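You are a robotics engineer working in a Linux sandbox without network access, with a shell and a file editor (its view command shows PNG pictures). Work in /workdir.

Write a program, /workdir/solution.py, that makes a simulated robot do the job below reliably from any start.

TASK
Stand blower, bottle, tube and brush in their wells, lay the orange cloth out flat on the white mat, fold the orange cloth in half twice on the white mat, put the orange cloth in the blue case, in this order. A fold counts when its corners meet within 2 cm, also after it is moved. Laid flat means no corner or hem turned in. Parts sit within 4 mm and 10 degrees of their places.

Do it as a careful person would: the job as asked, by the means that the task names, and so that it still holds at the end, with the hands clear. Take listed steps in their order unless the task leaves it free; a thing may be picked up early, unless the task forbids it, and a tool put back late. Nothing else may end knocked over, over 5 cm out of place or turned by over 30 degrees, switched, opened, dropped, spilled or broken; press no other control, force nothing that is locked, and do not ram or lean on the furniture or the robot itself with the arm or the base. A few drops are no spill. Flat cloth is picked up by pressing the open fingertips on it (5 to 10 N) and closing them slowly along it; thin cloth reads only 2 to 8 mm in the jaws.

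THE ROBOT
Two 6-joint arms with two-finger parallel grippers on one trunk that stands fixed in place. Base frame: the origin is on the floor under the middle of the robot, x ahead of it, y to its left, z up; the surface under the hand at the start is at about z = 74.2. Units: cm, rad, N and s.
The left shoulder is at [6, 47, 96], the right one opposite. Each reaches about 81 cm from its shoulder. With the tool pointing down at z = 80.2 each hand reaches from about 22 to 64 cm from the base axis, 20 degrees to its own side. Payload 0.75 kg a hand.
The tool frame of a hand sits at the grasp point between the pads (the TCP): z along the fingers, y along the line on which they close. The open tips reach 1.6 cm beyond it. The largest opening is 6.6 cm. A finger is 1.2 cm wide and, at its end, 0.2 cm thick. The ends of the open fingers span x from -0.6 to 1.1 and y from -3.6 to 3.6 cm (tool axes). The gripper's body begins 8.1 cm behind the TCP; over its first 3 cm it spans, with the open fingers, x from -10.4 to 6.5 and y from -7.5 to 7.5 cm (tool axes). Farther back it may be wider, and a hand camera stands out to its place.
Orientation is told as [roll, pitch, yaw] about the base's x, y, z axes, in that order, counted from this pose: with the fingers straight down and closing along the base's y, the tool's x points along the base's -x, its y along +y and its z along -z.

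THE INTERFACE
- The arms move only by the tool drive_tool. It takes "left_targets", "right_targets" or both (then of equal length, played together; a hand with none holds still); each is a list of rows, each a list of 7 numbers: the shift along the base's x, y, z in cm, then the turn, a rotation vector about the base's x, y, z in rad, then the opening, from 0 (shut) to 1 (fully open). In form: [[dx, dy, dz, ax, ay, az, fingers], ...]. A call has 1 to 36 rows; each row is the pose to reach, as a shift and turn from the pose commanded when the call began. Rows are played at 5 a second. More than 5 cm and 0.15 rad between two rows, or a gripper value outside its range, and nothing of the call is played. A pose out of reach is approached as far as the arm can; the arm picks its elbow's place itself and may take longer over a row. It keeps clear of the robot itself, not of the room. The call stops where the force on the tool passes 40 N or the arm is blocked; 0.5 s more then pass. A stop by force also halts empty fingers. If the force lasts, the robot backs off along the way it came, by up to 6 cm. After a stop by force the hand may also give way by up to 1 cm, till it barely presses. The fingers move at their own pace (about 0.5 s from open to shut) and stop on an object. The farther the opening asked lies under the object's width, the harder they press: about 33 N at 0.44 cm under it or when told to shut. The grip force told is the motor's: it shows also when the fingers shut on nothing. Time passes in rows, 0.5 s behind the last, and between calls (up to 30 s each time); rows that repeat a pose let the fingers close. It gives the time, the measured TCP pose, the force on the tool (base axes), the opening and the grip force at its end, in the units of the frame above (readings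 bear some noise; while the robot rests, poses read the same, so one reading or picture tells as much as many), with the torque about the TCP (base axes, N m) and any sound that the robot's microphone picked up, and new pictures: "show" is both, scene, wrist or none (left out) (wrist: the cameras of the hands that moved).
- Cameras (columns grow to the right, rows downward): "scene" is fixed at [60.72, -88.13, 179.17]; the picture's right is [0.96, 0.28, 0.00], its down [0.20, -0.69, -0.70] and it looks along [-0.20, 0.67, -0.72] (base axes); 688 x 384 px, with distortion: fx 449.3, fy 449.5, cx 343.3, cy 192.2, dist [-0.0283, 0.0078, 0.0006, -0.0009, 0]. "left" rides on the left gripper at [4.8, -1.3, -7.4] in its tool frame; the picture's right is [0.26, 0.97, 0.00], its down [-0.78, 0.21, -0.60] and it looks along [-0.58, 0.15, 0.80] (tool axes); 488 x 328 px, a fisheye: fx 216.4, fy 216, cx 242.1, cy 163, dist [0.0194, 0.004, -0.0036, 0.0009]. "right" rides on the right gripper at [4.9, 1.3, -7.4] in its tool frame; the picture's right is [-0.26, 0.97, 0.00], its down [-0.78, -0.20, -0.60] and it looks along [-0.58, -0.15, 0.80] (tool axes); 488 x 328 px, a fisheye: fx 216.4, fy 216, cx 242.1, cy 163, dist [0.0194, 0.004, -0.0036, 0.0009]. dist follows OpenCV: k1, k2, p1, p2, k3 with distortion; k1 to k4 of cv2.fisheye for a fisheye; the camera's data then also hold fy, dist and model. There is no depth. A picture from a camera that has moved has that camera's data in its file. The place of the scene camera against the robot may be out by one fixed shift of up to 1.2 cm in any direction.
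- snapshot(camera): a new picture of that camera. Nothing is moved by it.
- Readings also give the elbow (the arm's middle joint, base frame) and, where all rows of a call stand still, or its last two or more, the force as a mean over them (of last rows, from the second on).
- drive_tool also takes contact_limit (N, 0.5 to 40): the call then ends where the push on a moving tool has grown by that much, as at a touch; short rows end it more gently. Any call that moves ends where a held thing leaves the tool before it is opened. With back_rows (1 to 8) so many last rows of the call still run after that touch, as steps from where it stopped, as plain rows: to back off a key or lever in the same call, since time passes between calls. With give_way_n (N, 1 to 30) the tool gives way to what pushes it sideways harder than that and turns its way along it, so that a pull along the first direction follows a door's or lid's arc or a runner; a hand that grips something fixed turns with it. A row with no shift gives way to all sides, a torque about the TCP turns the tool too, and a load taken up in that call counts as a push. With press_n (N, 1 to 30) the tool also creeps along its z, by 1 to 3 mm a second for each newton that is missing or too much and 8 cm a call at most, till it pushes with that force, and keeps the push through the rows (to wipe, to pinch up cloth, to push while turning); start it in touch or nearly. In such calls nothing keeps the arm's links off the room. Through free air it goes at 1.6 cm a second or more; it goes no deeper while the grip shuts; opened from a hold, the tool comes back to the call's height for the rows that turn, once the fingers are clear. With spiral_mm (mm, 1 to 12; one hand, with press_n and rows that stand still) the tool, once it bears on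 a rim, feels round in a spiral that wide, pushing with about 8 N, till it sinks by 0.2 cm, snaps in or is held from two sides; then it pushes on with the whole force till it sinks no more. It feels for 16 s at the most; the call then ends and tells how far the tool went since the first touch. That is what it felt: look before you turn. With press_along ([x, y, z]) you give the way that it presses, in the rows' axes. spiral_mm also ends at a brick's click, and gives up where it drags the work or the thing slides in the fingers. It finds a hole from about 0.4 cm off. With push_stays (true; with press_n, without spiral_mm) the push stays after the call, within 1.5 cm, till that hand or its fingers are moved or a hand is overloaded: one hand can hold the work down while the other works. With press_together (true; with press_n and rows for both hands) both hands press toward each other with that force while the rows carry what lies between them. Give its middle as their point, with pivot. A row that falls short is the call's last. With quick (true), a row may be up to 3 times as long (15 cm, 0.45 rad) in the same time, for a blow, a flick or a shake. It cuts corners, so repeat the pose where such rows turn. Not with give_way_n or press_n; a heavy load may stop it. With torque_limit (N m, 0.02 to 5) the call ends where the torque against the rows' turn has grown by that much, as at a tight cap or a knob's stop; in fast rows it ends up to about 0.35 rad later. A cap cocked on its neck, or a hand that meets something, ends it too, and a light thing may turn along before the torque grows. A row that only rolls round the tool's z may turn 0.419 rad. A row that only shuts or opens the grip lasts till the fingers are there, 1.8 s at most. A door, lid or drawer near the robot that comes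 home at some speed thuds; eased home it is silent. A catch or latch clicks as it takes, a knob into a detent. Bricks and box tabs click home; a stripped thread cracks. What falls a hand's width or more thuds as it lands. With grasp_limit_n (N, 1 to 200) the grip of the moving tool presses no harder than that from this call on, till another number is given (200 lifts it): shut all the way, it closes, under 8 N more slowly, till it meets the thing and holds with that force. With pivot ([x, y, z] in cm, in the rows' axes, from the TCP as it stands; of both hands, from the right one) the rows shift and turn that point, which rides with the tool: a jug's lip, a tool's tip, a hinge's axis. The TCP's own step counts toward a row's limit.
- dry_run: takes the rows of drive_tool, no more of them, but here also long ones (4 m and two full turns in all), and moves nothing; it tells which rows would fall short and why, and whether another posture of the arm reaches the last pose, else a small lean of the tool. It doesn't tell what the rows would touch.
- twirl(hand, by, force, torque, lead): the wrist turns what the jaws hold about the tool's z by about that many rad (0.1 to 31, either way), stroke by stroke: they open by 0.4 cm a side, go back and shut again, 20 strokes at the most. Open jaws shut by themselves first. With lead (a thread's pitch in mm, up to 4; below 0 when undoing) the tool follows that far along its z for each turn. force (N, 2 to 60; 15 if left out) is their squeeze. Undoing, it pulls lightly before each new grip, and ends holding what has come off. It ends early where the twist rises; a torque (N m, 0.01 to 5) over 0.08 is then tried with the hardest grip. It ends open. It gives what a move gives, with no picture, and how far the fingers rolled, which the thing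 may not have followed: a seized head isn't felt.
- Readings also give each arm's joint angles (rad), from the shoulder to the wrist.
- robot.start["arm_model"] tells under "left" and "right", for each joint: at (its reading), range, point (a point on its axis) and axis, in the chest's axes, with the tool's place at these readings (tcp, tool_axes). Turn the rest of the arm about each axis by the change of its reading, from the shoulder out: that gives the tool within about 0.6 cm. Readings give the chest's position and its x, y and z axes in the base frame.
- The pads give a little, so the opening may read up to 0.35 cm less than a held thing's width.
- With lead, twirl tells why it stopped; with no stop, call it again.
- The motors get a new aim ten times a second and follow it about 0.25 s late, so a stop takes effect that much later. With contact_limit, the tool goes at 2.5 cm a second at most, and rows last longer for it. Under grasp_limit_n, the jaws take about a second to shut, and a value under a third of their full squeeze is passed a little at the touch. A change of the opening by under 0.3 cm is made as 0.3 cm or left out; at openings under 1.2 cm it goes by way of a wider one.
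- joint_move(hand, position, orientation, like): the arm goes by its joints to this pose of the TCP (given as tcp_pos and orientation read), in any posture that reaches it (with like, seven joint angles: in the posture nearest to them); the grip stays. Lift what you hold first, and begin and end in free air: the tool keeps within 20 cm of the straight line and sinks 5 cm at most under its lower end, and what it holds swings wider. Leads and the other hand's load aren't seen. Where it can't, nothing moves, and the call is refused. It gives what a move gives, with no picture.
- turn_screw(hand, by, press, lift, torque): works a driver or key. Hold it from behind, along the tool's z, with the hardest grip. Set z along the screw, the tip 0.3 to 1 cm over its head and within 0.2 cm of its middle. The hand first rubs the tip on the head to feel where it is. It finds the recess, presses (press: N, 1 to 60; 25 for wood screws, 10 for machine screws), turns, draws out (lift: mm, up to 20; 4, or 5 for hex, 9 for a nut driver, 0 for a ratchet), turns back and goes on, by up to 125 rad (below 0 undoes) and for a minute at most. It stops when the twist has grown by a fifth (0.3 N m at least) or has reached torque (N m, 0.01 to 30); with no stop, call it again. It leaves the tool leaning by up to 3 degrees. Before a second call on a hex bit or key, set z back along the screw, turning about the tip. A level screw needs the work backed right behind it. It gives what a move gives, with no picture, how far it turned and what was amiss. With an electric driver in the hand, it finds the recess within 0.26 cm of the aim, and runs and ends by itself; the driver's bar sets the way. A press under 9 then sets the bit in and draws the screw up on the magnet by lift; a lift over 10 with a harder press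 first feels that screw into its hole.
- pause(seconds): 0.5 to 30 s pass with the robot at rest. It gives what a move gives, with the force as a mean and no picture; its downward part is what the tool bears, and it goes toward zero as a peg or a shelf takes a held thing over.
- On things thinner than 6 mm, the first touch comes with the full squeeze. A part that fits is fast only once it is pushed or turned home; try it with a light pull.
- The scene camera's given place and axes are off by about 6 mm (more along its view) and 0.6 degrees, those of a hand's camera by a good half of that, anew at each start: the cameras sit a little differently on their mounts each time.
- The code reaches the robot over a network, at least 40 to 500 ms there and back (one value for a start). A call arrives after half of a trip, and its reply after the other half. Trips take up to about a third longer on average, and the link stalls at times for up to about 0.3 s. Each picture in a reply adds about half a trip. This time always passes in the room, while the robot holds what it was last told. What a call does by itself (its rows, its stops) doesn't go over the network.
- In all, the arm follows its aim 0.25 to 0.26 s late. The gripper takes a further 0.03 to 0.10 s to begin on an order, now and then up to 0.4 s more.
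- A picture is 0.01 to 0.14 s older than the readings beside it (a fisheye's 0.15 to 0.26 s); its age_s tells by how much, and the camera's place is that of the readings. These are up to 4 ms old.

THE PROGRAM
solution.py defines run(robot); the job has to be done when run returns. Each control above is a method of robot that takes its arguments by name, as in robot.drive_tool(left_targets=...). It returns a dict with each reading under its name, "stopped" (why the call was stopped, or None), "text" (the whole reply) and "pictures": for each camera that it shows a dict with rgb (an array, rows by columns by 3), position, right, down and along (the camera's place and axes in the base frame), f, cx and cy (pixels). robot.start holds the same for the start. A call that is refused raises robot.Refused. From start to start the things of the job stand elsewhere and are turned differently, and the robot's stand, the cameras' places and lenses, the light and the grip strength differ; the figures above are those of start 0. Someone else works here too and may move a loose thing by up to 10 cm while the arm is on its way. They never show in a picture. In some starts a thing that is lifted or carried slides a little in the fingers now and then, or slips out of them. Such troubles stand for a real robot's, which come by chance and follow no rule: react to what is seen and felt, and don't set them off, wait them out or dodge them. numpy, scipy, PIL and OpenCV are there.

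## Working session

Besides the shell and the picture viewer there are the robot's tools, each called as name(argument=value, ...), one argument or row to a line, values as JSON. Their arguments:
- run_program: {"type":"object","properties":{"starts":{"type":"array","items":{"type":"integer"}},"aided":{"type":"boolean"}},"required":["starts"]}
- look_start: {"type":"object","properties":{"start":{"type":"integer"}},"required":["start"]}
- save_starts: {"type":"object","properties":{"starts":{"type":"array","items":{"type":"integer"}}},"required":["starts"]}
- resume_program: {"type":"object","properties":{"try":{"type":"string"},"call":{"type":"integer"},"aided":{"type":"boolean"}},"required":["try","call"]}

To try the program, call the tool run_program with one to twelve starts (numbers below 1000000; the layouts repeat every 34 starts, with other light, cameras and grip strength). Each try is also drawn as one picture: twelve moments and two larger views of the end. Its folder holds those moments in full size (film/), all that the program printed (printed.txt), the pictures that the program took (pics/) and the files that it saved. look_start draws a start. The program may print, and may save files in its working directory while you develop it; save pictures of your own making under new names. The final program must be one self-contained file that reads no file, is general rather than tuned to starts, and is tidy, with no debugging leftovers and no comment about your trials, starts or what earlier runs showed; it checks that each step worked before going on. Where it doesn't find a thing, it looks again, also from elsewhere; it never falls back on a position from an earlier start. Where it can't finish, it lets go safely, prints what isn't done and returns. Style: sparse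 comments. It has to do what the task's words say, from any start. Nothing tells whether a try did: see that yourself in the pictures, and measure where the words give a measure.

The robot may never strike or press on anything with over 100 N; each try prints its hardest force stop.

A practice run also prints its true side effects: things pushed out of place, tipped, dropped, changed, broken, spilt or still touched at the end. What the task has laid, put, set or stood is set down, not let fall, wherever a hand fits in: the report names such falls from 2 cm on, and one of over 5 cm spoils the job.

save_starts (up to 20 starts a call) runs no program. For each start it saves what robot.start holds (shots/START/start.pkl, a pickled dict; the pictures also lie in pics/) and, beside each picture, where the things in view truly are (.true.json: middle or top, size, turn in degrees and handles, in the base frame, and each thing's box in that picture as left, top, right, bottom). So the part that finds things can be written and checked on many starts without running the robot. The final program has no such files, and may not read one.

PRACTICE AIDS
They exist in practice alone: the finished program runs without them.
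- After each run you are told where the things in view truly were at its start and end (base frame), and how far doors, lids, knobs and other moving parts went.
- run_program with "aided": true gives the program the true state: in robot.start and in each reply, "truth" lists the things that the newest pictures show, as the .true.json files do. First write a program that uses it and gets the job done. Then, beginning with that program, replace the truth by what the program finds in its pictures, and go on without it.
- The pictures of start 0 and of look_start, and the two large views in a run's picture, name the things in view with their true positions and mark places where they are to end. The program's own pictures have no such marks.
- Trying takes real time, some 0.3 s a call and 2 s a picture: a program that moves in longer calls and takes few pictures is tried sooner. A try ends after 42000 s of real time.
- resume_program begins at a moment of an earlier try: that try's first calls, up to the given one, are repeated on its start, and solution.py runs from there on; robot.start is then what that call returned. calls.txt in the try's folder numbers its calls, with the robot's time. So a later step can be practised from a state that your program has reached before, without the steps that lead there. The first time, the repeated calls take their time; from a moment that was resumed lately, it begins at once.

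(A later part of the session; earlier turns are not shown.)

```bash
cd /workdir && for i in 40 41 42 45 46 48 49; do echo "--- e$i"; head -c 1500 e$i.py | cut -c1-240; done
```

```text
--- e40
def run(robot):
    e=Exp(robot,'/workdir/runs/029_start3/packed'); V=popq(); log('SEEN 0 VARIANT',V)
    def body(c):
        c.cloth_at=c.mat.point(2,0); c.first_fold(c.see_cloth()); ol=c.see_cloth(32); rel(c,'half'); log('CALL',c.ncalls)
        nr,fr,fl,nl=ol.quad(); B=c.right; v=unit(nl-nr); u=np.cross(v,UP); H=np.pi/2; o0=cc(c); hem=(nr+nl)/2
        g=Grip(hem+V.get('a',5.5)*u,bearing(v),6.5); A=next(a for a in c.arms[::-1] if c.can_take(a,g))
        w=V.get('w',4.2); R=attitude(bearing(u),V.get('tilt',.78),H)
        def at(x,z,w=w): return finger_pose(hem+x*u+z*UP,R,1,w)
        log(A.name,hem,o0.mean(0),c.room(at(-1.2,0.4)),B.reaches(at(-2,0),at(1.2,0),at(0,20)))
        c.touch_down({A:g},9); sh=np.r_[np.linspace(0,1,6)[1:],1]
        c.bear_down({A:[(np.zeros(3),(g.width+(V.get('stop',2.7)-g.width)*s)/6.6) for s in sh]},9,grasp_limit_n=200)
        log(' half',A.opening,A.tip-g.point,(cc(c)-o0)[:,1]); drift=((A.tip-g.point)@v)*v; hem=hem+drift
        c.go(A,(A.pose[0]+7*UP,A.pose[1]),step=1.5); log(' off',(cc(c)-o0)[:,1],truth(c,'cloth')['top_z']); c.take_turn(B)
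        c.go(B,at(-1,10),at(-1.5,3),grip=w/6.6); c.lower(B,at(-1.2,0),(1.2,.4))
        low=lambda: B.pose[0]+B.pose[1]@(TIP+[0,B.opening/2,0])-hem
        log(' landed',low(),B.force); d=V.get('d',1.3)
        c.go(B,at(d,.4),step=.6); log(' in',low(),B.force,(cc(c)-o0)[:,1]); wide(c,'in',B)
        c.go(B,at(d+.3,2.0),step=.6)
        c.follow({B:[at(d+.3+.3*s,2+.5*s,w*(1-s)) for s in np.linspace(0,1,
--- e41
def run(robot):
    e=Exp(robot,'/workdir/runs/029_start3/packed'); V.update(popq()); log('SEEN 0 VARIANT',V)
    def show(c):
        o=seen(c,27); SNAPS.append(draw_note(NOTES[-1],0,210,14,o)); sheet(SNAPS,'sheet.png',6); return o
    def body(c):
        c.cloth_at=c.mat.point(2,0); c.first_fold(c.see_cloth()); ol=c.see_cloth(32); rel(c,'half')
        c.second_fold(ol); rel(c,'free'); o=show(c); c.stow(o); rel(c,'stowed'); show(c)
    record(e.c,robot,body)
--- e42
def run(robot):
    e=Exp(robot,'/workdir/runs/029_start3/packed'); V.update(popq()); log('SEEN 0 VARIANT',V)
    def body(c):
        L,R=c.arms; c.cloth_at=c.mat.point(2,0); o=c.see_cloth(); c.outline=Still(); c.park(R)
        nr,fr,fl,nl=o.quad(); u=unit(fl-nl); inw=np.cross(u,UP); w=V.get('w',4.0)
        p={'mid':(fl+nl)/2,'near':nl+(w/2+.7)*u}[V['at']]
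        g=Grip(p+1.3*inw,bearing(u),w,w/2*u); assert c.can_take(L,g)
        if V['sq']: c.pinch({L:g},4,V['sq'])
        else:
            c.touch_down({L:g},4); k=1-V['to']/w; c.bear_down({L:[(s*k*g.drift,w*(1-s*k)/6.6) for s in np.r_[np.linspace(0,1,7)[1:],1]]},4); log(L.opening)
        c.call('pause',seconds=V['hold'])
        c.fingers({L:.3},grasp_limit_n=200); c.go(L,(L.pose[0]+6*UP,L.pose[1]),step=1.5)
        side(c,L,p,'let go')
        for k,(press,op) in enumerate(((3,0),(20,0),(4,4.5),(15,4.5))):
            a=at_height(cc(c)[2],MAT_Z)+(w/2+.3+.3*(k>0))*u+.8*inw
            g=Grip(a,bearing(u),0.0); assert c.can_take(L,g); c.touch_down({L:g},press)
            if op: c.bear_down({L:[(np.zeros(3),s*op/6.6) for s in np.r_[np.linspace(0,1,7)[1:],1]]},press)
            log('  force',L.force,L.opening)
            c.go(L,(L.pose[0]+6*UP,L.pose[1]),step=1.5)
            side(c,L,p,f'press {press} {op}')
    record(e.c,robot,body)
--- e45
def fold2(c,ol):
    A,B=c.arms; H=np.pi/2
    nr,fr,fl,nl=ol.quad(V['slant']); v=unit(nl+fl-nr-fr); u=np.cross(v,UP); o0=cc(c); hem,far=(nr+nl)/2,(fr+fl)/2; cl=bearing(v)
    relu(c,'half',u)
    g=Grip(hem+V.get('a',5.5)*u,cl,6.5); Rl=attitude(bearing(u),-V.get('away',.3)); g.pose=(g.point-Rl@TIP,Rl)
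    w=V.get('w',3.5); tilt=V.get('tilt',.75); R=attitude(bearing(u),tilt,H)
    def at(x,z,w=w): return finger_pose(hem+x*u+z*UP,R,1,w)
    log(hem,far,A.reach(g.pose),A.reaches(g.pose),c.room(at(-1.2,0.4)),B.reaches(at(-2,0),at(1.2,0),at(0,20)),hands_gap(g.pose,at(1.5,2)))
    c.touch_down({A:g},V.get('press',9)); sh=np.r_[np.linspace(0,1,6)[1:],1]
    c.bear_down({A:[(np.zeros(3),(g.width+(V.get('stop',3.0)-g.width)*s)/6.6) for s in sh]},V.get('press',9),grasp_limit_n=200)
    log(' ridge',A.opening,(A.tip-g.point)@v,(cc(c)-o0)@v); hem=hem+((A.tip-g.point)@v)*v
    if not V.get('stay',1): c.go(A,(A.pose[0]+7*UP,A.pose[1]),A.hand(far+10*UP,cl),step=1.5); log(' off',(cc(c)-o0)@v)
    c.go(B,at(-6,10),at(-2.5,3),grip=w/6.6); c.lower(B,at(-1.2,0),(1.2,.4))
    low=lambda: (B.pose[0]+B.pose[1]@(TIP+[0,B.opening/2,0])-hem)@np.array([u,v,UP]).T
    log(' landed',low()); wide(c,'front',B); d=V.get('d',1.3)
    c.go(B,at(d,.4),at(d+.3,2.0),step=.6); wide(c,'in',B)
    c.follow({B:[at(d+.3+.3*s,2+.5*s,w*(1-s)) for s in np.linspace(0,1,7)[1:]]},{B:0.},rest=2,grasp_limit_n=200); c.call('pause',seconds=.5); log(' shut',B.opening,low(),(cc(c)-o0)@v,(cc(c)-o0)@u); wide(c,f'shut {B.opening}'
--- e46
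def fold2(c,ol):
    A,B=c.arms; H=np.pi/2
    nr,fr,fl,nl=ol.quad(V['slant']); v=unit(nl+fl-nr-fr); u=np.cross(v,UP); o0=cc(c); hem,far=(nr+nl)/2,(fr+fl)/2; cl=bearing(v)
    hem=hem+V.get('bias',0)*v
    g=Grip(hem+V.get('a',5.5)*u,cl,6.5); Rl=attitude(bearing(u),-V.get('away',.3)); g.pose=(g.point-Rl@TIP,Rl)
    w=V.get('w',4.6); tilt=V.get('tilt',.7); R=attitude(bearing(u),tilt); d=V.get('d',2.2); h=V.get('h',.8)
    def at(x,z): return hem+x*u+z*UP-R@TIP,R
    log(A.reach(g.pose),A.reaches(g.pose),c.room(at(d,0.4)),B.reaches(at(-2,0),at(1.2,0),at(0,20)),hands_gap(g.pose,at(d,h)))
    c.touch_down({A:g},V.get('press',9)); sh=np.r_[np.linspace(0,1,6)[1:],1]
    c.bear_down({A:[(np.zeros(3),(g.width+(V.get('stop',2.7)-g.width)*s)/6.6) for s in sh]},V.get('press',9),grasp_limit_n=200)
    log(' ridge',A.opening,(A.tip-g.point)@v,(cc(c)-o0)@v); hem=hem+((A.tip-g.point)@v)*v
    c.go(B,at(-6,10),at(-2.5,3),grip=w/6.6); c.go(B,at(d-1.5,h+.7),step=1); c.go(B,at(d,h),step=.8); wide(c,'open',B)
    c.fingers({B:0.},rows=5,grasp_limit_n=200); c.call('pause',seconds=.5); log(' shut',B.opening,(B.tip-hem)@np.array([u,v,UP]).T,(cc(c)-o0)@v); wide(c,f'shut {B.opening}',B)
    c.lift_off([A])
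    g=Grip(far-V.get('c',2.2)*u,cl,V.get('cw',5.0)); assert c.can_take(A,g)
    c.take_turn=lambda a:None; c.outline=Still(); c.pinch({A:g},7,200); relu(c,'pinched',u)
    P={a:at_height(a.tip,MAT_Z) for a in c.arms}; P[A]=P[A]-.3*u; way=-v; go=V.get('go',4)
    def lay(*places,**k):
        glide(
--- e48
def run(robot):
    e=Exp(robot,'/workdir/runs/029_start3/packed'); V.update(popq()); log('SEEN 0 VARIANT',V)
    def show(c):
        o=seen(c,27); SNAPS.append(draw_note(NOTES[-1],0,210,14,o)); sheet(SNAPS,'sheet.png',10,.62); return o
    def body(c):
        c.cloth_at=c.mat.point(2,0); c.first_fold(c.see_cloth()); ol=c.see_cloth(32)
        try: c.second_fold(ol)
        except Lost as ex: log('LOST',ex); c.drop_safely()
        o=show(c)
        if V.get('stow',1): c.stow(o); relu(c,' stowed',c.mat.R[:,0]); show(c)
    record(e.c,robot,body)
--- e49
def absu(c,tag,o,u):
    if not truth(c,'cloth'): return
    v=np.cross(UP,u); A=np.array([u,v,UP]).T
    log(f'{tag:8}',' '.join('%d:(%.1f %.1f %.1f)'%(i,*p) for i,p in enumerate((cc(c)-o)@A)),'max',round(float(pairs(c).max()),1),[a.opening for a in c.arms],'R (%.1f %.1f %.1f)'%tuple((c.right.tip-o)@A),'top',truth(c,'cloth')['top_z'])
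def fold2(c,ol):
    A,B=c.arms
    nr,fr,fl,nl=ol.quad(); v=unit(nl+fl-nr-fr); u=np.cross(v,UP); say=lambda t: absu(c,t,nr,u); say('half')
    w0,stop=V.get('w0',6.0),V.get('stop',3.0)
    g=Grip(nr+(.8+w0/2)*u+V.get('a',5.5)*v,bearing(u),w0,-w0/2*u,lean=-V.get('away',.5)*v); assert c.can_take(A,g)
    c.hover({A:g}); c.touch_down({A:g},9); sh=np.r_[np.linspace(0,1,6)[1:],1]
    c.bear_down({A:[(-s*(w0-stop)/2*u,(w0+(stop-w0)*s)/6.6) for s in sh]},9,grasp_limit_n=200); say('ridge'); wide(c,'ridge',A)
    mouth=nr+((A.tip-nr)@u)*u
    w=V.get('w',3.5); tilt=V.get('tilt',.75); R=B.hand(mouth,bearing(v),tilt*v)[1]
    def at(x,z,w=w): return finger_pose(mouth+x*v+z*UP,R,-1,w)
    log(' gap',arms_gap({A:A.pose,B:at(1.5,2)}),c.room(at(-1.2,.4)),B.inverse(*at(0,0)))
    c.go(B,at(-5,10),at(-2.5,3),grip=w/6.6); c.lower(B,at(-1.2,0),(1.2,.4)); wide(c,'front',B); d=V.get('d',1.3)
    c.go(B,at(d,.4),at(d+.3,1.5),step=.6); wide(c,'in',B)
    c.follow({B:[at(d+.3+.3*s,1.5+.5*s,w*(1-s)) for s in np.linspace(0,1,7)[1:]]},{B:0.},rest=2,grasp_limit_n=200); c.call('pause',seconds=.5); say('shut'); wide(c,f'shut {B.opening}',B)
    c.bear_down({A:[(s*(w0-stop)
```

```bash
cd /workdir && cat > e65.py <<'EOF'
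def over(c,o,al=6.2,flap=3.5,slope=.06,press=5,top=9,low=1.2,short=0.0,sweep=4.5,lean=0.0):
    L,R=c.arms; nr,fr,fl,nl=o.quad(); along=unit(fl-nl); inw=np.cross(along,UP); w=flap+1.3
    g=Grip(nl+al*along+(flap-w/2)*inw,bearing(-inw),w,w/2*inw,slope=-slope); assert c.can_take(L,g)
    c.hover({L:g}); c.pinch({L:g},press,200); tell(c,'pinched'); wide(c,'pinched',L); snap(c,'pinched')
    P=at_height(L.tip,MAT_Z); Q=nr+al*unit(fr-nr)-(flap+short)*inw
    def arc(*ts,**k): c.draw({L:[((P+Q)/2+(P-Q)/2*np.cos(t*np.pi)+(top*np.sin(t*np.pi)+low*t+.3*(1-t))*UP,g.closing) for t in ts]},step=1.2,**k)
    arc(.1,.2,.3); tell(c,'up'); snap(c,'up')
    arc(.4,.5,.6); tell(c,'over'); snap(c,'over')
    arc(.7,.8,.9,leans={L:-lean*inw}); tell(c,'low'); snap(c,'low')
    arc(1,leans={L:-lean*inw}); tell(c,'down'); snap(c,'down'); wide(c,'down',L); log(L.pose[1][:,2])
    c.release({L:sweep*inw},{L:-lean*inw}); tell(c,'FOLDED'); snap(c,'free')
    c.cloth_at=(nr+fr)/2-7*inw
    o=seen(c,27); log('  sides',o.sides(),*o.dents()); SNAPS.append(draw_note(NOTES[-1],0,210,12,o)); sheet(SNAPS,'sheet.png',6,1); return o
def run(robot):
    e=Exp(robot,'/workdir/runs/116_start87/packed'); V.update(popq()); log('SEEN 0 VARIANT',V)
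    def body(c):
        c.cloth_at=c.mat.point(-4,3); o=c.see_cloth(32); tell(c,'begin')
        over(c,o,**V)
    record(e.c,robot,body)
EOF
./build.sh e65.py && echo '[{}]' > queue.json
```

```text
(no output)
```

resume_program(
  try="118_start87",
  call=366,
  aided=true,
)

```text
start 87: the program ran to its end; ended at 615 s after 28 calls; force stops 0; side effects: none; picture: runs/127_start87/film.png
truly, at the start (base frame, cm): black air blower middle [51.4, 39.2, 79.4], turned -174.0 degrees; white spray bottle middle [42.5, 44.8, 79.1], turned 87.0 degrees; yellow swab tube middle [43.1, 33.6, 78.2], turned -69.0 degrees; red keyboard brush middle [61.8, 29.5, 78.6], turned -78.0 degrees; orange cloth middle [31.5, 41.8, 76.1], its own corners [[27.1, 40.1, 74.1], [35.9, 37.2, 74.1], [32.4, 35.3, 82.7], [29.9, 56.0, 74.3]], 22% lying open; white mat top [43.5, 6.0, 74.2], turned -90.0 degrees; blue case top [37.0, -27.5, 74.4], turned -90.0 degrees; blue case middle [40.2, -27.5, 75.5], turned -90.0 degrees
truly, at the end (base frame, cm): black air blower middle [51.6, -19.5, 79.8], turned 100.0 degrees; white spray bottle middle [51.5, -25.9, 79.5], turned 16.0 degrees; yellow swab tube middle [51.6, -31.3, 78.6], turned -112.0 degrees; red keyboard brush middle [51.6, -36.1, 79.0], turned -122.0 degrees; orange cloth middle [38.9, 0.3, 74.6], its own corners [[31.9, -7.3, 75.2], [31.9, -7.9, 74.6], [32.3, -5.7, 74.4], [32.2, -5.7, 74.3]], 28% lying open; white mat top [43.5, 6.0, 74.2], turned -90.0 degrees; blue case top [37.0, -27.5, 74.4], turned -90.0 degrees; blue case middle [40.2, -27.5, 75.5], turned -90.0 degrees
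```

```bash
cd /workdir && ./show.sh 127
```

```text
== runs/127_start87
SEEN 0 VARIANT {}
  begin    0:(-11.4 17.5 0.1) 1:(-11.2 17.8 0.2) 2:(-11.2 -11.8 1.1) 3:(-11.3 -11.8 0.2) max 29.6 [6.6, 6.6] R (-2.5 -12.6 25.0) L (-2.5 18.3 26.0) top 75.3
  down [-0.11  0.   -3.4  74.38 11.3 ]
  pinched  0:(-10.1 17.1 0.1) 1:(-9.5 17.2 0.1) 2:(-11.2 -11.5 1.2) 3:(-11.3 -11.6 0.2) max 28.9 [0.42, 6.6] R (-12.8 -43.8 26.6) L (-4.6 14.3 0.2) top 76.5
  up       0:(-10.0 12.7 7.4) 1:(-9.5 12.8 7.5) 2:(-11.1 -11.5 1.2) 3:(-11.3 -11.6 0.2) max 25.5 [0.42, 6.6] R (-12.8 -43.8 26.6) L (-5.2 9.5 7.4) top 83.6
  over     0:(-10.1 2.9 9.5) 1:(-9.7 2.9 9.6) 2:(-11.1 -11.5 1.2) 3:(-11.3 -11.6 0.2) max 17.4 [0.42, 6.6] R (-12.8 -43.8 26.6) L (-5.2 -0.4 9.5) top 85.5
  low      0:(-10.1 -4.2 3.3) 1:(-9.7 -4.2 3.4) 2:(-11.1 -11.5 1.2) 3:(-11.3 -11.6 0.2) max 8.2 [0.42, 6.6] R (-12.8 -43.8 26.6) L (-5.1 -7.5 3.8) top 79.9
  down     0:(-10.9 -6.0 0.8) 1:(-10.5 -5.9 0.9) 2:(-11.1 -11.5 1.4) 3:(-11.3 -11.7 0.2) max 5.9 [0.42, 6.6] R (-12.8 -43.8 26.6) L (-5.4 -8.3 1.4) top 77.3
[ 0.04 -0.07 -1.  ]
  FOLDED   0:(-11.6 -13.3 1.0) 1:(-11.6 -13.9 0.4) 2:(-11.2 -11.7 0.2) 3:(-11.3 -11.7 0.1) max 2.2 [2.01, 6.6] R (-12.8 -43.8 26.6) L (-5.6 -12.6 7.6) top 75.8
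   sides [14.62 15.68 14.89 15.13] [0.26 0.25 0.35 0.4 ] 0.11 pairs [0.85 2.24 0.14 1.86 1.83 2.24]
  sides [14.62 15.68 14.89 15.13] [0.26 0.25 0.35 0.4 ] 0.11
```

View /workdir/v/a.png

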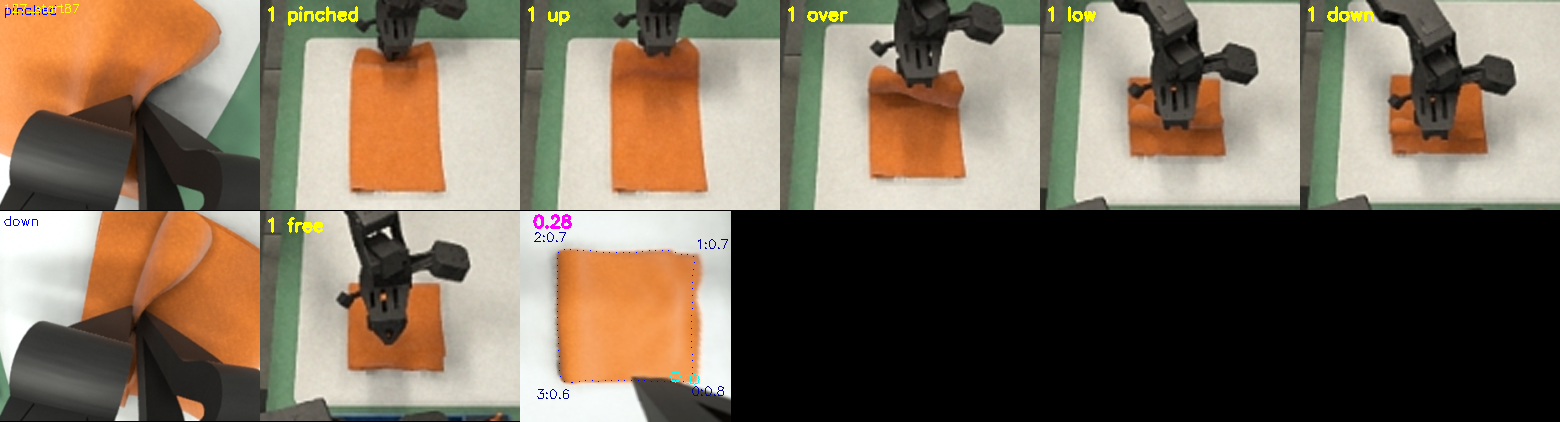

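```bash
cd /workdir && echo '[{"short":1.8},{"short":1.5,"flap":3.0,"low":1.6,"sweep":4},{"short":1.2,"low":2.0,"al":5.5}]' > queue.json
```

```text
(no output)
```

resume_program(
  try="118_start87",
  call=366,
  aided=true,
)

```text
start 87: the program ran to its end; ended at 615 s after 28 calls; force stops 0; side effects: none; picture: runs/128_start87/film.png
truly, at the start (base frame, cm): black air blower middle [51.4, 39.2, 79.4], turned -174.0 degrees; white spray bottle middle [42.5, 44.8, 79.1], turned 87.0 degrees; yellow swab tube middle [43.1, 33.6, 78.2], turned -69.0 degrees; red keyboard brush middle [61.8, 29.5, 78.6], turned -78.0 degrees; orange cloth middle [31.5, 41.8, 76.1], its own corners [[27.1, 40.1, 74.1], [35.9, 37.2, 74.1], [32.4, 35.3, 82.7], [29.9, 56.0, 74.3]], 22% lying open; white mat top [43.5, 6.0, 74.2], turned -90.0 degrees; blue case top [37.0, -27.5, 74.4], turned -90.0 degrees; blue case middle [40.2, -27.5, 75.5], turned -90.0 degrees
truly, at the end (base frame, cm): black air blower middle [51.6, -19.5, 79.8], turned 100.0 degrees; white spray bottle middle [51.5, -25.9, 79.5], turned 16.0 degrees; yellow swab tube middle [51.6, -31.3, 78.6], turned -112.0 degrees; red keyboard brush middle [51.6, -36.1, 79.0], turned -122.0 degrees; orange cloth middle [38.8, 1.2, 74.6], its own corners [[31.5, -5.4, 75.6], [31.5, -6.1, 75.0], [32.3, -5.4, 74.5], [32.2, -5.5, 74.3]], 27% lying open; white mat top [43.5, 6.0, 74.2], turned -90.0 degrees; blue case top [37.0, -27.5, 74.4], turned -90.0 degrees; blue case middle [40.2, -27.5, 75.5], turned -90.0 degrees
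```

resume_program(
  try="118_start87",
  call=366,
  aided=true,
)

```text
start 87: the program ran to its end; ended at 615 s after 28 calls; force stops 0; side effects: none; picture: runs/129_start87/film.png
truly, at the start (base frame, cm): black air blower middle [51.4, 39.2, 79.4], turned -174.0 degrees; white spray bottle middle [42.5, 44.8, 79.1], turned 87.0 degrees; yellow swab tube middle [43.1, 33.6, 78.2], turned -69.0 degrees; red keyboard brush middle [61.8, 29.5, 78.6], turned -78.0 degrees; orange cloth middle [31.5, 41.8, 76.1], its own corners [[27.1, 40.1, 74.1], [35.9, 37.2, 74.1], [32.4, 35.3, 82.7], [29.9, 56.0, 74.3]], 22% lying open; white mat top [43.5, 6.0, 74.2], turned -90.0 degrees; blue case top [37.0, -27.5, 74.4], turned -90.0 degrees; blue case middle [40.2, -27.5, 75.5], turned -90.0 degrees
truly, at the end (base frame, cm): black air blower middle [51.6, -19.5, 79.8], turned 100.0 degrees; white spray bottle middle [51.5, -25.9, 79.5], turned 16.0 degrees; yellow swab tube middle [51.6, -31.3, 78.6], turned -112.0 degrees; red keyboard brush middle [51.6, -36.1, 79.0], turned -122.0 degrees; orange cloth middle [38.6, 1.9, 74.6], its own corners [[30.8, -3.4, 75.1], [30.9, -4.7, 75.0], [32.3, -5.2, 74.7], [32.2, -5.3, 74.4]], 26% lying open; white mat top [43.5, 6.0, 74.2], turned -90.0 degrees; blue case top [37.0, -27.5, 74.4], turned -90.0 degrees; blue case middle [40.2, -27.5, 75.5], turned -90.0 degrees
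```

resume_program(
  try="118_start87",
  call=366,
  aided=true,
)

```text
start 87: the program ran to its end; ended at 615 s after 28 calls; force stops 0; side effects: none; picture: runs/130_start87/film.png
truly, at the start (base frame, cm): black air blower middle [51.4, 39.2, 79.4], turned -174.0 degrees; white spray bottle middle [42.5, 44.8, 79.1], turned 87.0 degrees; yellow swab tube middle [43.1, 33.6, 78.2], turned -69.0 degrees; red keyboard brush middle [61.8, 29.5, 78.6], turned -78.0 degrees; orange cloth middle [31.5, 41.8, 76.1], its own corners [[27.1, 40.1, 74.1], [35.9, 37.2, 74.1], [32.4, 35.3, 82.7], [29.9, 56.0, 74.3]], 22% lying open; white mat top [43.5, 6.0, 74.2], turned -90.0 degrees; blue case top [37.0, -27.5, 74.4], turned -90.0 degrees; blue case middle [40.2, -27.5, 75.5], turned -90.0 degrees
truly, at the end (base frame, cm): black air blower middle [51.6, -19.5, 79.8], turned 100.0 degrees; white spray bottle middle [51.5, -25.9, 79.5], turned 16.0 degrees; yellow swab tube middle [51.6, -31.3, 78.6], turned -112.0 degrees; red keyboard brush middle [51.6, -36.1, 79.0], turned -122.0 degrees; orange cloth middle [38.9, 1.8, 74.6], its own corners [[32.3, 1.0, 75.0], [31.8, -5.3, 75.8], [32.3, -5.4, 75.1], [32.2, -5.6, 74.4]], 25% lying open; white mat top [43.5, 6.0, 74.2], turned -90.0 degrees; blue case top [37.0, -27.5, 74.4], turned -90.0 degrees; blue case middle [40.2, -27.5, 75.5], turned -90.0 degrees
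```

```bash
cd /workdir && ./show.sh 128 129 130
```

```text
== runs/128_start87
SEEN 0 VARIANT {'short': 1.8}
  begin    0:(-11.4 17.5 0.1) 1:(-11.2 17.8 0.2) 2:(-11.2 -11.8 1.1) 3:(-11.3 -11.8 0.2) max 29.6 [6.6, 6.6] R (-2.5 -12.6 25.0) L (-2.4 18.4 26.0) top 75.3
  down [ 0.09 -0.15 -3.78 74.45 12.4 ]
  pinched  0:(-10.2 16.9 0.2) 1:(-9.6 17.1 0.3) 2:(-11.2 -11.2 1.2) 3:(-11.3 -11.4 0.2) max 28.6 [0.66, 6.6] R (-12.9 -43.8 26.5) L (-4.7 14.2 0.2) top 76.4
  up       0:(-10.3 13.0 6.6) 1:(-9.9 13.0 6.7) 2:(-11.1 -11.2 1.2) 3:(-11.3 -11.4 0.2) max 25.3 [0.66, 6.6] R (-12.9 -43.8 26.5) L (-5.4 9.8 7.2) top 83.4
  over     0:(-10.2 4.0 9.0) 1:(-9.7 4.0 9.2) 2:(-11.1 -11.2 1.2) 3:(-11.3 -11.4 0.2) max 17.9 [0.66, 6.6] R (-12.9 -43.8 26.5) L (-5.2 0.7 9.7) top 85.5
  low      0:(-10.5 -2.6 2.9) 1:(-10.0 -2.5 3.2) 2:(-11.1 -11.2 1.2) 3:(-11.3 -11.4 0.2) max 9.5 [0.66, 6.6] R (-12.9 -43.8 26.5) L (-5.3 -5.5 3.7) top 79.5
  down     0:(-11.1 -4.2 0.8) 1:(-11.0 -4.3 1.1) 2:(-11.1 -11.2 1.2) 3:(-11.3 -11.4 0.2) max 7.2 [0.66, 6.6] R (-12.9 -43.8 26.5) L (-5.5 -6.4 1.4) top 77.2
[ 0.01  0.   -1.  ]
  FOLDED   0:(-12.0 -11.4 1.4) 1:(-12.0 -12.1 0.8) 2:(-11.2 -11.4 0.3) 3:(-11.3 -11.5 0.1) max 1.5 [1.94, 6.6] R (-12.9 -43.8 26.5) L (-5.6 -11.0 7.7) top 75.8
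   sides [15.23 14.46 14.8  14.24] [0.19 0.67 0.25 0.25] 0.13 pairs [0.92 1.17 0.24 1.48 1.36 1.16]
  sides [15.23 14.46 14.8  14.24] [0.19 0.67 0.25 0.25] 0.13
== runs/129_start87
SEEN 0 VARIANT {'short': 1.5, 'flap': 3.0, 'low': 1.6, 'sweep': 4}
  begin    0:(-11.4 17.5 0.1) 1:(-11.2 17.8 0.2) 2:(-11.2 -11.8 1.1) 3:(-11.3 -11.8 0.2) max 29.6 [6.6, 6.6] R (-2.5 -12.6 25.0) L (-2.4 18.4 26.0) top 75.3
  down [-0.14  0.1  -3.35 74.39 14.1 ]
  pinched  0:(-9.3 17.3 1.1) 1:(-9.0 17.4 1.6) 2:(-11.2 -11.1 1.2) 3:(-11.3 -11.3 0.2) max 28.8 [0.27, 6.6] R (-12.9 -43.8 26.5) L (-4.7 14.9 0.4) top 76.3
  up       0:(-9.2 12.5 8.5) 1:(-9.5 12.1 9.3) 2:(-11.2 -11.1 1.2) 3:(-11.3 -11.3 0.2) max 25.3 [0.29, 6.6] R (-12.9 -43.8 26.5) L (-5.3 10.2 7.5) top 83.9
  over     0:(-8.6 3.7 11.7) 1:(-8.9 3.4 12.1) 2:(-11.2 -11.1 1.2) 3:(-11.3 -11.3 0.2) max 19.1 [0.29, 6.6] R (-12.9 -43.8 26.5) L (-5.2 0.6 9.7) top 86.3
  low      0:(-8.6 -3.2 6.4) 1:(-8.9 -3.4 6.4) 2:(-11.1 -11.1 1.2) 3:(-11.3 -11.3 0.2) max 10.6 [0.29, 6.6] R (-12.9 -43.8 26.5) L (-5.2 -6.5 4.2) top 80.7
  down     0:(-10.2 -6.0 5.1) 1:(-10.4 -6.1 4.9) 2:(-11.1 -11.1 1.2) 3:(-11.3 -11.3 0.2) max 7.3 [0.29, 6.6] R (-12.9 -43.8 26.5) L (-5.6 -7.1 1.8) top 79.3
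[ 0.02 -0.03 -1.  ]
  FOLDED   0:(-12.7 -9.4 0.9) 1:(-12.6 -10.7 0.8) 2:(-11.2 -11.2 0.5) 3:(-11.3 -11.3 0.2) max 2.5 [1.97, 6.6] R (-12.9 -43.8 26.5) L (-5.8 -11.1 8.1) top 76.0
   sides [15.97 14.31 14.54 14.69] [0.91 0.3  0.65 0.47] 0.21 pairs [1.31 1.52 0.33 2.46 2.38 1.55]
  sides [15.97 14.31 14.54 14.69] [0.91 0.3  0.65 0.47] 0.21
== runs/130_start87
SEEN 0 VARIANT {'short': 1.2, 'low': 2.0, 'al': 5.5}
  begin    0:(-11.4 17.5 0.1) 1:(-11.2 17.8 0.2) 2:(-11.2 -11.8 1.1) 3:(-11.3 -11.8 0.2) max 29.6 [6.6, 6.6] R (-2.5 -12.6 25.0) L (-2.5 18.3 26.0) top 75.3
  down [-0.14 -0.06 -3.69 74.42 14.9 ]
  pinched  0:(-10.0 17.0 0.1) 1:(-9.4 17.1 0.1) 2:(-11.2 -11.3 1.2) 3:(-11.3 -11.6 0.2) max 28.8 [0.65, 6.6] R (-12.9 -43.8 26.5) L (-5.4 14.3 0.1) top 76.1
  up       0:(-10.1 12.8 6.9) 1:(-9.8 12.8 7.2) 2:(-11.2 -11.4 1.2) 3:(-11.3 -11.6 0.2) max 25.4 [0.61, 6.6] R (-12.9 -43.8 26.5) L (-6.0 9.8 7.5) top 83.2
  over     0:(-10.1 3.3 9.4) 1:(-9.8 3.3 9.7) 2:(-11.2 -11.4 1.2) 3:(-11.3 -11.6 0.2) max 17.7 [0.61, 6.6] R (-12.9 -43.8 26.5) L (-5.9 0.4 10.1) top 85.8
  low      0:(-10.3 -3.4 3.8) 1:(-9.9 -3.3 4.1) 2:(-11.2 -11.4 1.2) 3:(-11.3 -11.6 0.2) max 9.3 [0.61, 6.6] R (-12.9 -43.8 26.5) L (-5.9 -6.2 4.6) top 80.3
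  down     0:(-10.7 -4.6 1.2) 1:(-10.4 -4.6 1.5) 2:(-11.2 -11.4 1.2) 3:(-11.3 -11.6 0.2) max 7.2 [0.61, 6.6] R (-12.9 -43.8 26.5) L (-6.1 -7.1 2.1) top 77.8
[ 0.01 -0.02 -1.  ]
  FOLDED   0:(-11.2 -5.0 0.8) 1:(-11.7 -11.3 1.6) 2:(-11.2 -11.4 0.9) 3:(-11.3 -11.6 0.2) max 6.6 [2.01, 6.6] R (-12.9 -43.8 26.5) L (-6.3 -11.5 8.2) top 77.4
   sides [14.84 14.19 14.84 14.5 ] [0.56 0.17 0.38 0.6 ] 0.19 pairs [6.37 0.87 0.73 6.63 6.4  1.49]
  sides [14.84 14.19 14.84 14.5 ] [0.56 0.17 0.38 0.6 ] 0.19
```

View /workdir/v/a.png

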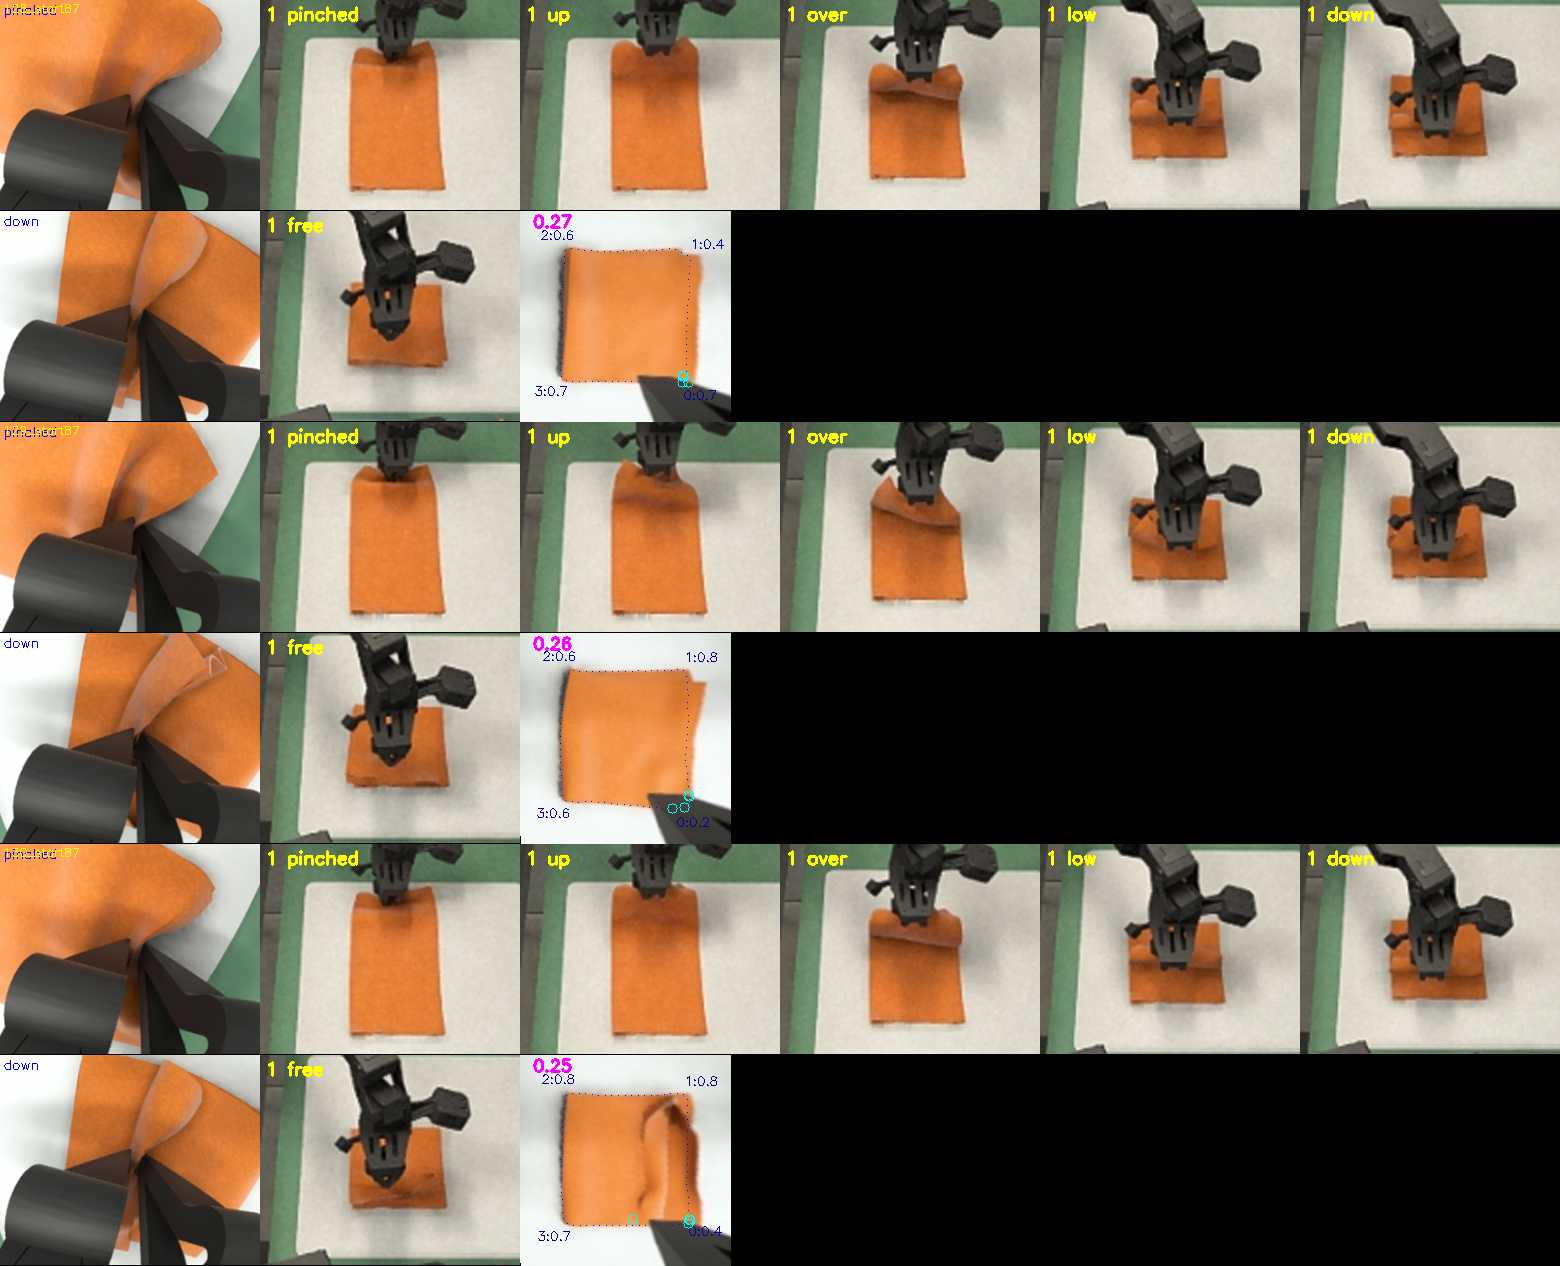

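```bash
cd /workdir && cat > e65.py <<'EOF'
def over(c,o,al=6.2,flap=3.5,slope=.06,press=5,top=9,low=1.1,short=1.7,sweep=5.5,dx=.6,op=.3,pr=0):
    L,R=c.arms; nr,fr,fl,nl=o.quad(); along=unit(fl-nl); inw=np.cross(along,UP); w=flap+1.3
    g=Grip(nl+al*along+(flap-w/2)*inw,bearing(-inw),w,w/2*inw,slope=-slope); assert c.can_take(L,g)
    c.hover({L:g}); c.pinch({L:g},press,200); tell(c,'pinched'); wide(c,'pinched',L)
    P=at_height(L.tip,MAT_Z); Q=nr+(al+dx)*unit(fr-nr)-(flap+short)*inw
    def arc(*ts,**k): c.draw({L:[((P+Q)/2+(P-Q)/2*np.cos(t*np.pi)+(top*np.sin(t*np.pi)+low*t+.3*(1-t))*UP,g.closing) for t in ts]},step=1.2,**k)
    arc(*np.linspace(.1,1,10)); tell(c,'down'); wide(c,'down',L)
    c.fingers({L:op},grasp_limit_n=200); tell(c,'open'); wide(c,'open',L); T=at_height(L.tip,MAT_Z+low)
    for s in (.33,.66,1):
        c.trace({L:[(T+s*sweep*inw,L.closing)]},step=1); tell(c,'swept'); wide(c,'swept',L)
    c.lift_off([L]); tell(c,'FOLDED')
    c.cloth_at=(nr+fr)/2-7*inw
def hang(c,o,al=6.8,flap=3.5,slope=.06,press=5,deep=0):
    L,R=c.arms; e=Edge(o); u,v=c.mat.R.T[:2]; w=flap+1.3
    g=Grip(e.loose+al*e.along+(flap-w/2)*e.inward,bearing(e.inward),w,w/2*e.inward,slope=slope); assert c.can_take(R,g)
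    c.hover({R:g}); c.pinch({R:g},press,200); tell(c,'pinched'); wide(c,'pinched',R)
    def carry(*ps): c.draw({R:[(p,bearing(v)) for p in ps]},step=1.3,rest=3)
    start=c.mat.point(c.hem_line()+al+1,max(-16,-11-c.mat.centre[1])); c.cloth_at=start+12*v
    carry(R.tip+8*UP+2*v,start+29*UP); tell(c,'hang'); snap(c,'hang')
    carry(*[start+way*v+z*UP for way,z in ((1.6,26.5),(6,23))]); tell(c,'touch'); snap(c,'touch')
    carry(*[start+way*v+z*UP for way,z in ((14,16.5),(20,11.5))]); tell(c,'laid'); snap(c,'laid')
    goal=start+4*v-al*u
    for short,z in ((6,8),(2,4),(0,1.3)):
        goal=c.corner_near(goal,-unit(u+v),4+short/2)
        carry(goal+al*u+(flap+.3+short)*v+z*UP)
    tell(c,'down'); wide(c,'down',R); c.unpinch({R:g}); tell(c,'FOLDED')
def run(robot):
    e=Exp(robot,'/workdir/runs/116_start87/packed'); V.update(popq()); log('SEEN 0 VARIANT',V)
    def body(c):
        c.cloth_at=c.mat.point(-4,3); o=c.see_cloth(32)
        globals()[V.pop('f','over')](c,o,**V)
        o=seen(c,27); SNAPS.append(draw_note(NOTES[-1],0,210,12,o)); sheet(SNAPS,'sheet.png',7,.86)
    record(e.c,robot,body)
EOF
./build.sh e65.py && echo '[{},{"flap":4.0,"al":7},{"flap":2.7,"short":0.2,"sweep":4},{"f":"hang"}]' > queue.json
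```

```text
(no output)
```

resume_program(
  try="118_start87",
  call=366,
  aided=true,
)

```text
start 87: the program ran to its end; ended at 614 s after 26 calls; force stops 0; side effects: none; picture: runs/131_start87/film.png
truly, at the start (base frame, cm): black air blower middle [51.4, 39.2, 79.4], turned -174.0 degrees; white spray bottle middle [42.5, 44.8, 79.1], turned 87.0 degrees; yellow swab tube middle [43.1, 33.6, 78.2], turned -69.0 degrees; red keyboard brush middle [61.8, 29.5, 78.6], turned -78.0 degrees; orange cloth middle [31.5, 41.8, 76.1], its own corners [[27.1, 40.1, 74.1], [35.9, 37.2, 74.1], [32.4, 35.3, 82.7], [29.9, 56.0, 74.3]], 22% lying open; white mat top [43.5, 6.0, 74.2], turned -90.0 degrees; blue case top [37.0, -27.5, 74.4], turned -90.0 degrees; blue case middle [40.2, -27.5, 75.5], turned -90.0 degrees
truly, at the end (base frame, cm): black air blower middle [51.6, -19.5, 79.8], turned 100.0 degrees; white spray bottle middle [51.5, -25.9, 79.5], turned 16.0 degrees; yellow swab tube middle [51.6, -31.3, 78.6], turned -112.0 degrees; red keyboard brush middle [51.6, -36.1, 79.0], turned -122.0 degrees; orange cloth middle [38.8, -0.7, 74.6], its own corners [[31.4, -6.7, 75.5], [31.4, -7.5, 74.8], [31.9, -7.4, 74.5], [31.8, -7.4, 74.3]], 26% lying open; white mat top [43.5, 6.0, 74.2], turned -90.0 degrees; blue case top [37.0, -27.5, 74.4], turned -90.0 degrees; blue case middle [40.2, -27.5, 75.5], turned -90.0 degrees
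```

resume_program(
  try="118_start87",
  call=366,
  aided=true,
)

```text
start 87: the program ran to its end; ended at 615 s after 26 calls; force stops 0; side effects: none; picture: runs/132_start87/film.png
truly, at the start (base frame, cm): black air blower middle [51.4, 39.2, 79.4], turned -174.0 degrees; white spray bottle middle [42.5, 44.8, 79.1], turned 87.0 degrees; yellow swab tube middle [43.1, 33.6, 78.2], turned -69.0 degrees; red keyboard brush middle [61.8, 29.5, 78.6], turned -78.0 degrees; orange cloth middle [31.5, 41.8, 76.1], its own corners [[27.1, 40.1, 74.1], [35.9, 37.2, 74.1], [32.4, 35.3, 82.7], [29.9, 56.0, 74.3]], 22% lying open; white mat top [43.5, 6.0, 74.2], turned -90.0 degrees; blue case top [37.0, -27.5, 74.4], turned -90.0 degrees; blue case middle [40.2, -27.5, 75.5], turned -90.0 degrees
truly, at the end (base frame, cm): black air blower middle [51.6, -19.5, 79.8], turned 100.0 degrees; white spray bottle middle [51.5, -25.9, 79.5], turned 16.0 degrees; yellow swab tube middle [51.6, -31.3, 78.6], turned -112.0 degrees; red keyboard brush middle [51.6, -36.1, 79.0], turned -122.0 degrees; orange cloth middle [39.1, -0.7, 74.7], its own corners [[33.9, -3.7, 79.0], [32.2, -8.7, 74.8], [32.6, -7.6, 74.4], [32.4, -7.5, 74.3]], 26% lying open; white mat top [43.5, 6.0, 74.2], turned -90.0 degrees; blue case top [37.0, -27.5, 74.4], turned -90.0 degrees; blue case middle [40.2, -27.5, 75.5], turned -90.0 degrees
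```

resume_program(
  try="118_start87",
  call=366,
  aided=true,
)

```text
start 87: the program ran to its end; ended at 615 s after 26 calls; force stops 0; side effects: none; picture: runs/133_start87/film.png
truly, at the start (base frame, cm): black air blower middle [51.4, 39.2, 79.4], turned -174.0 degrees; white spray bottle middle [42.5, 44.8, 79.1], turned 87.0 degrees; yellow swab tube middle [43.1, 33.6, 78.2], turned -69.0 degrees; red keyboard brush middle [61.8, 29.5, 78.6], turned -78.0 degrees; orange cloth middle [31.5, 41.8, 76.1], its own corners [[27.1, 40.1, 74.1], [35.9, 37.2, 74.1], [32.4, 35.3, 82.7], [29.9, 56.0, 74.3]], 22% lying open; white mat top [43.5, 6.0, 74.2], turned -90.0 degrees; blue case top [37.0, -27.5, 74.4], turned -90.0 degrees; blue case middle [40.2, -27.5, 75.5], turned -90.0 degrees
truly, at the end (base frame, cm): black air blower middle [51.6, -19.5, 79.8], turned 100.0 degrees; white spray bottle middle [51.5, -25.9, 79.5], turned 16.0 degrees; yellow swab tube middle [51.6, -31.3, 78.6], turned -112.0 degrees; red keyboard brush middle [51.6, -36.1, 79.0], turned -122.0 degrees; orange cloth middle [39.0, 0.0, 74.6], its own corners [[33.4, -8.0, 74.9], [32.4, -8.8, 74.6], [32.3, -6.1, 74.5], [32.2, -6.1, 74.3]], 28% lying open; white mat top [43.5, 6.0, 74.2], turned -90.0 degrees; blue case top [37.0, -27.5, 74.4], turned -90.0 degrees; blue case middle [40.2, -27.5, 75.5], turned -90.0 degrees
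```

resume_program(
  try="118_start87",
  call=366,
  aided=true,
)

```text
start 87: the program ran to its end; ended at 631 s after 34 calls; force stops 0; side effects: none; picture: runs/134_start87/film.png
truly, at the start (base frame, cm): black air blower middle [51.4, 39.2, 79.4], turned -174.0 degrees; white spray bottle middle [42.5, 44.8, 79.1], turned 87.0 degrees; yellow swab tube middle [43.1, 33.6, 78.2], turned -69.0 degrees; red keyboard brush middle [61.8, 29.5, 78.6], turned -78.0 degrees; orange cloth middle [31.5, 41.8, 76.1], its own corners [[27.1, 40.1, 74.1], [35.9, 37.2, 74.1], [32.4, 35.3, 82.7], [29.9, 56.0, 74.3]], 22% lying open; white mat top [43.5, 6.0, 74.2], turned -90.0 degrees; blue case top [37.0, -27.5, 74.4], turned -90.0 degrees; blue case middle [40.2, -27.5, 75.5], turned -90.0 degrees
truly, at the end (base frame, cm): black air blower middle [51.6, -19.5, 79.8], turned 100.0 degrees; white spray bottle middle [51.5, -25.9, 79.5], turned 16.0 degrees; yellow swab tube middle [51.6, -31.3, 78.6], turned -112.0 degrees; red keyboard brush middle [51.6, -36.1, 79.0], turned -122.0 degrees; orange cloth middle [38.9, -3.5, 74.8], its own corners [[31.7, -11.8, 74.4], [31.3, -10.0, 74.3], [33.6, -8.4, 76.7], [34.3, -9.9, 74.8]], 28% lying open; white mat top [43.5, 6.0, 74.2], turned -90.0 degrees; blue case top [37.0, -27.5, 74.4], turned -90.0 degrees; blue case middle [40.2, -27.5, 75.5], turned -90.0 degrees
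```

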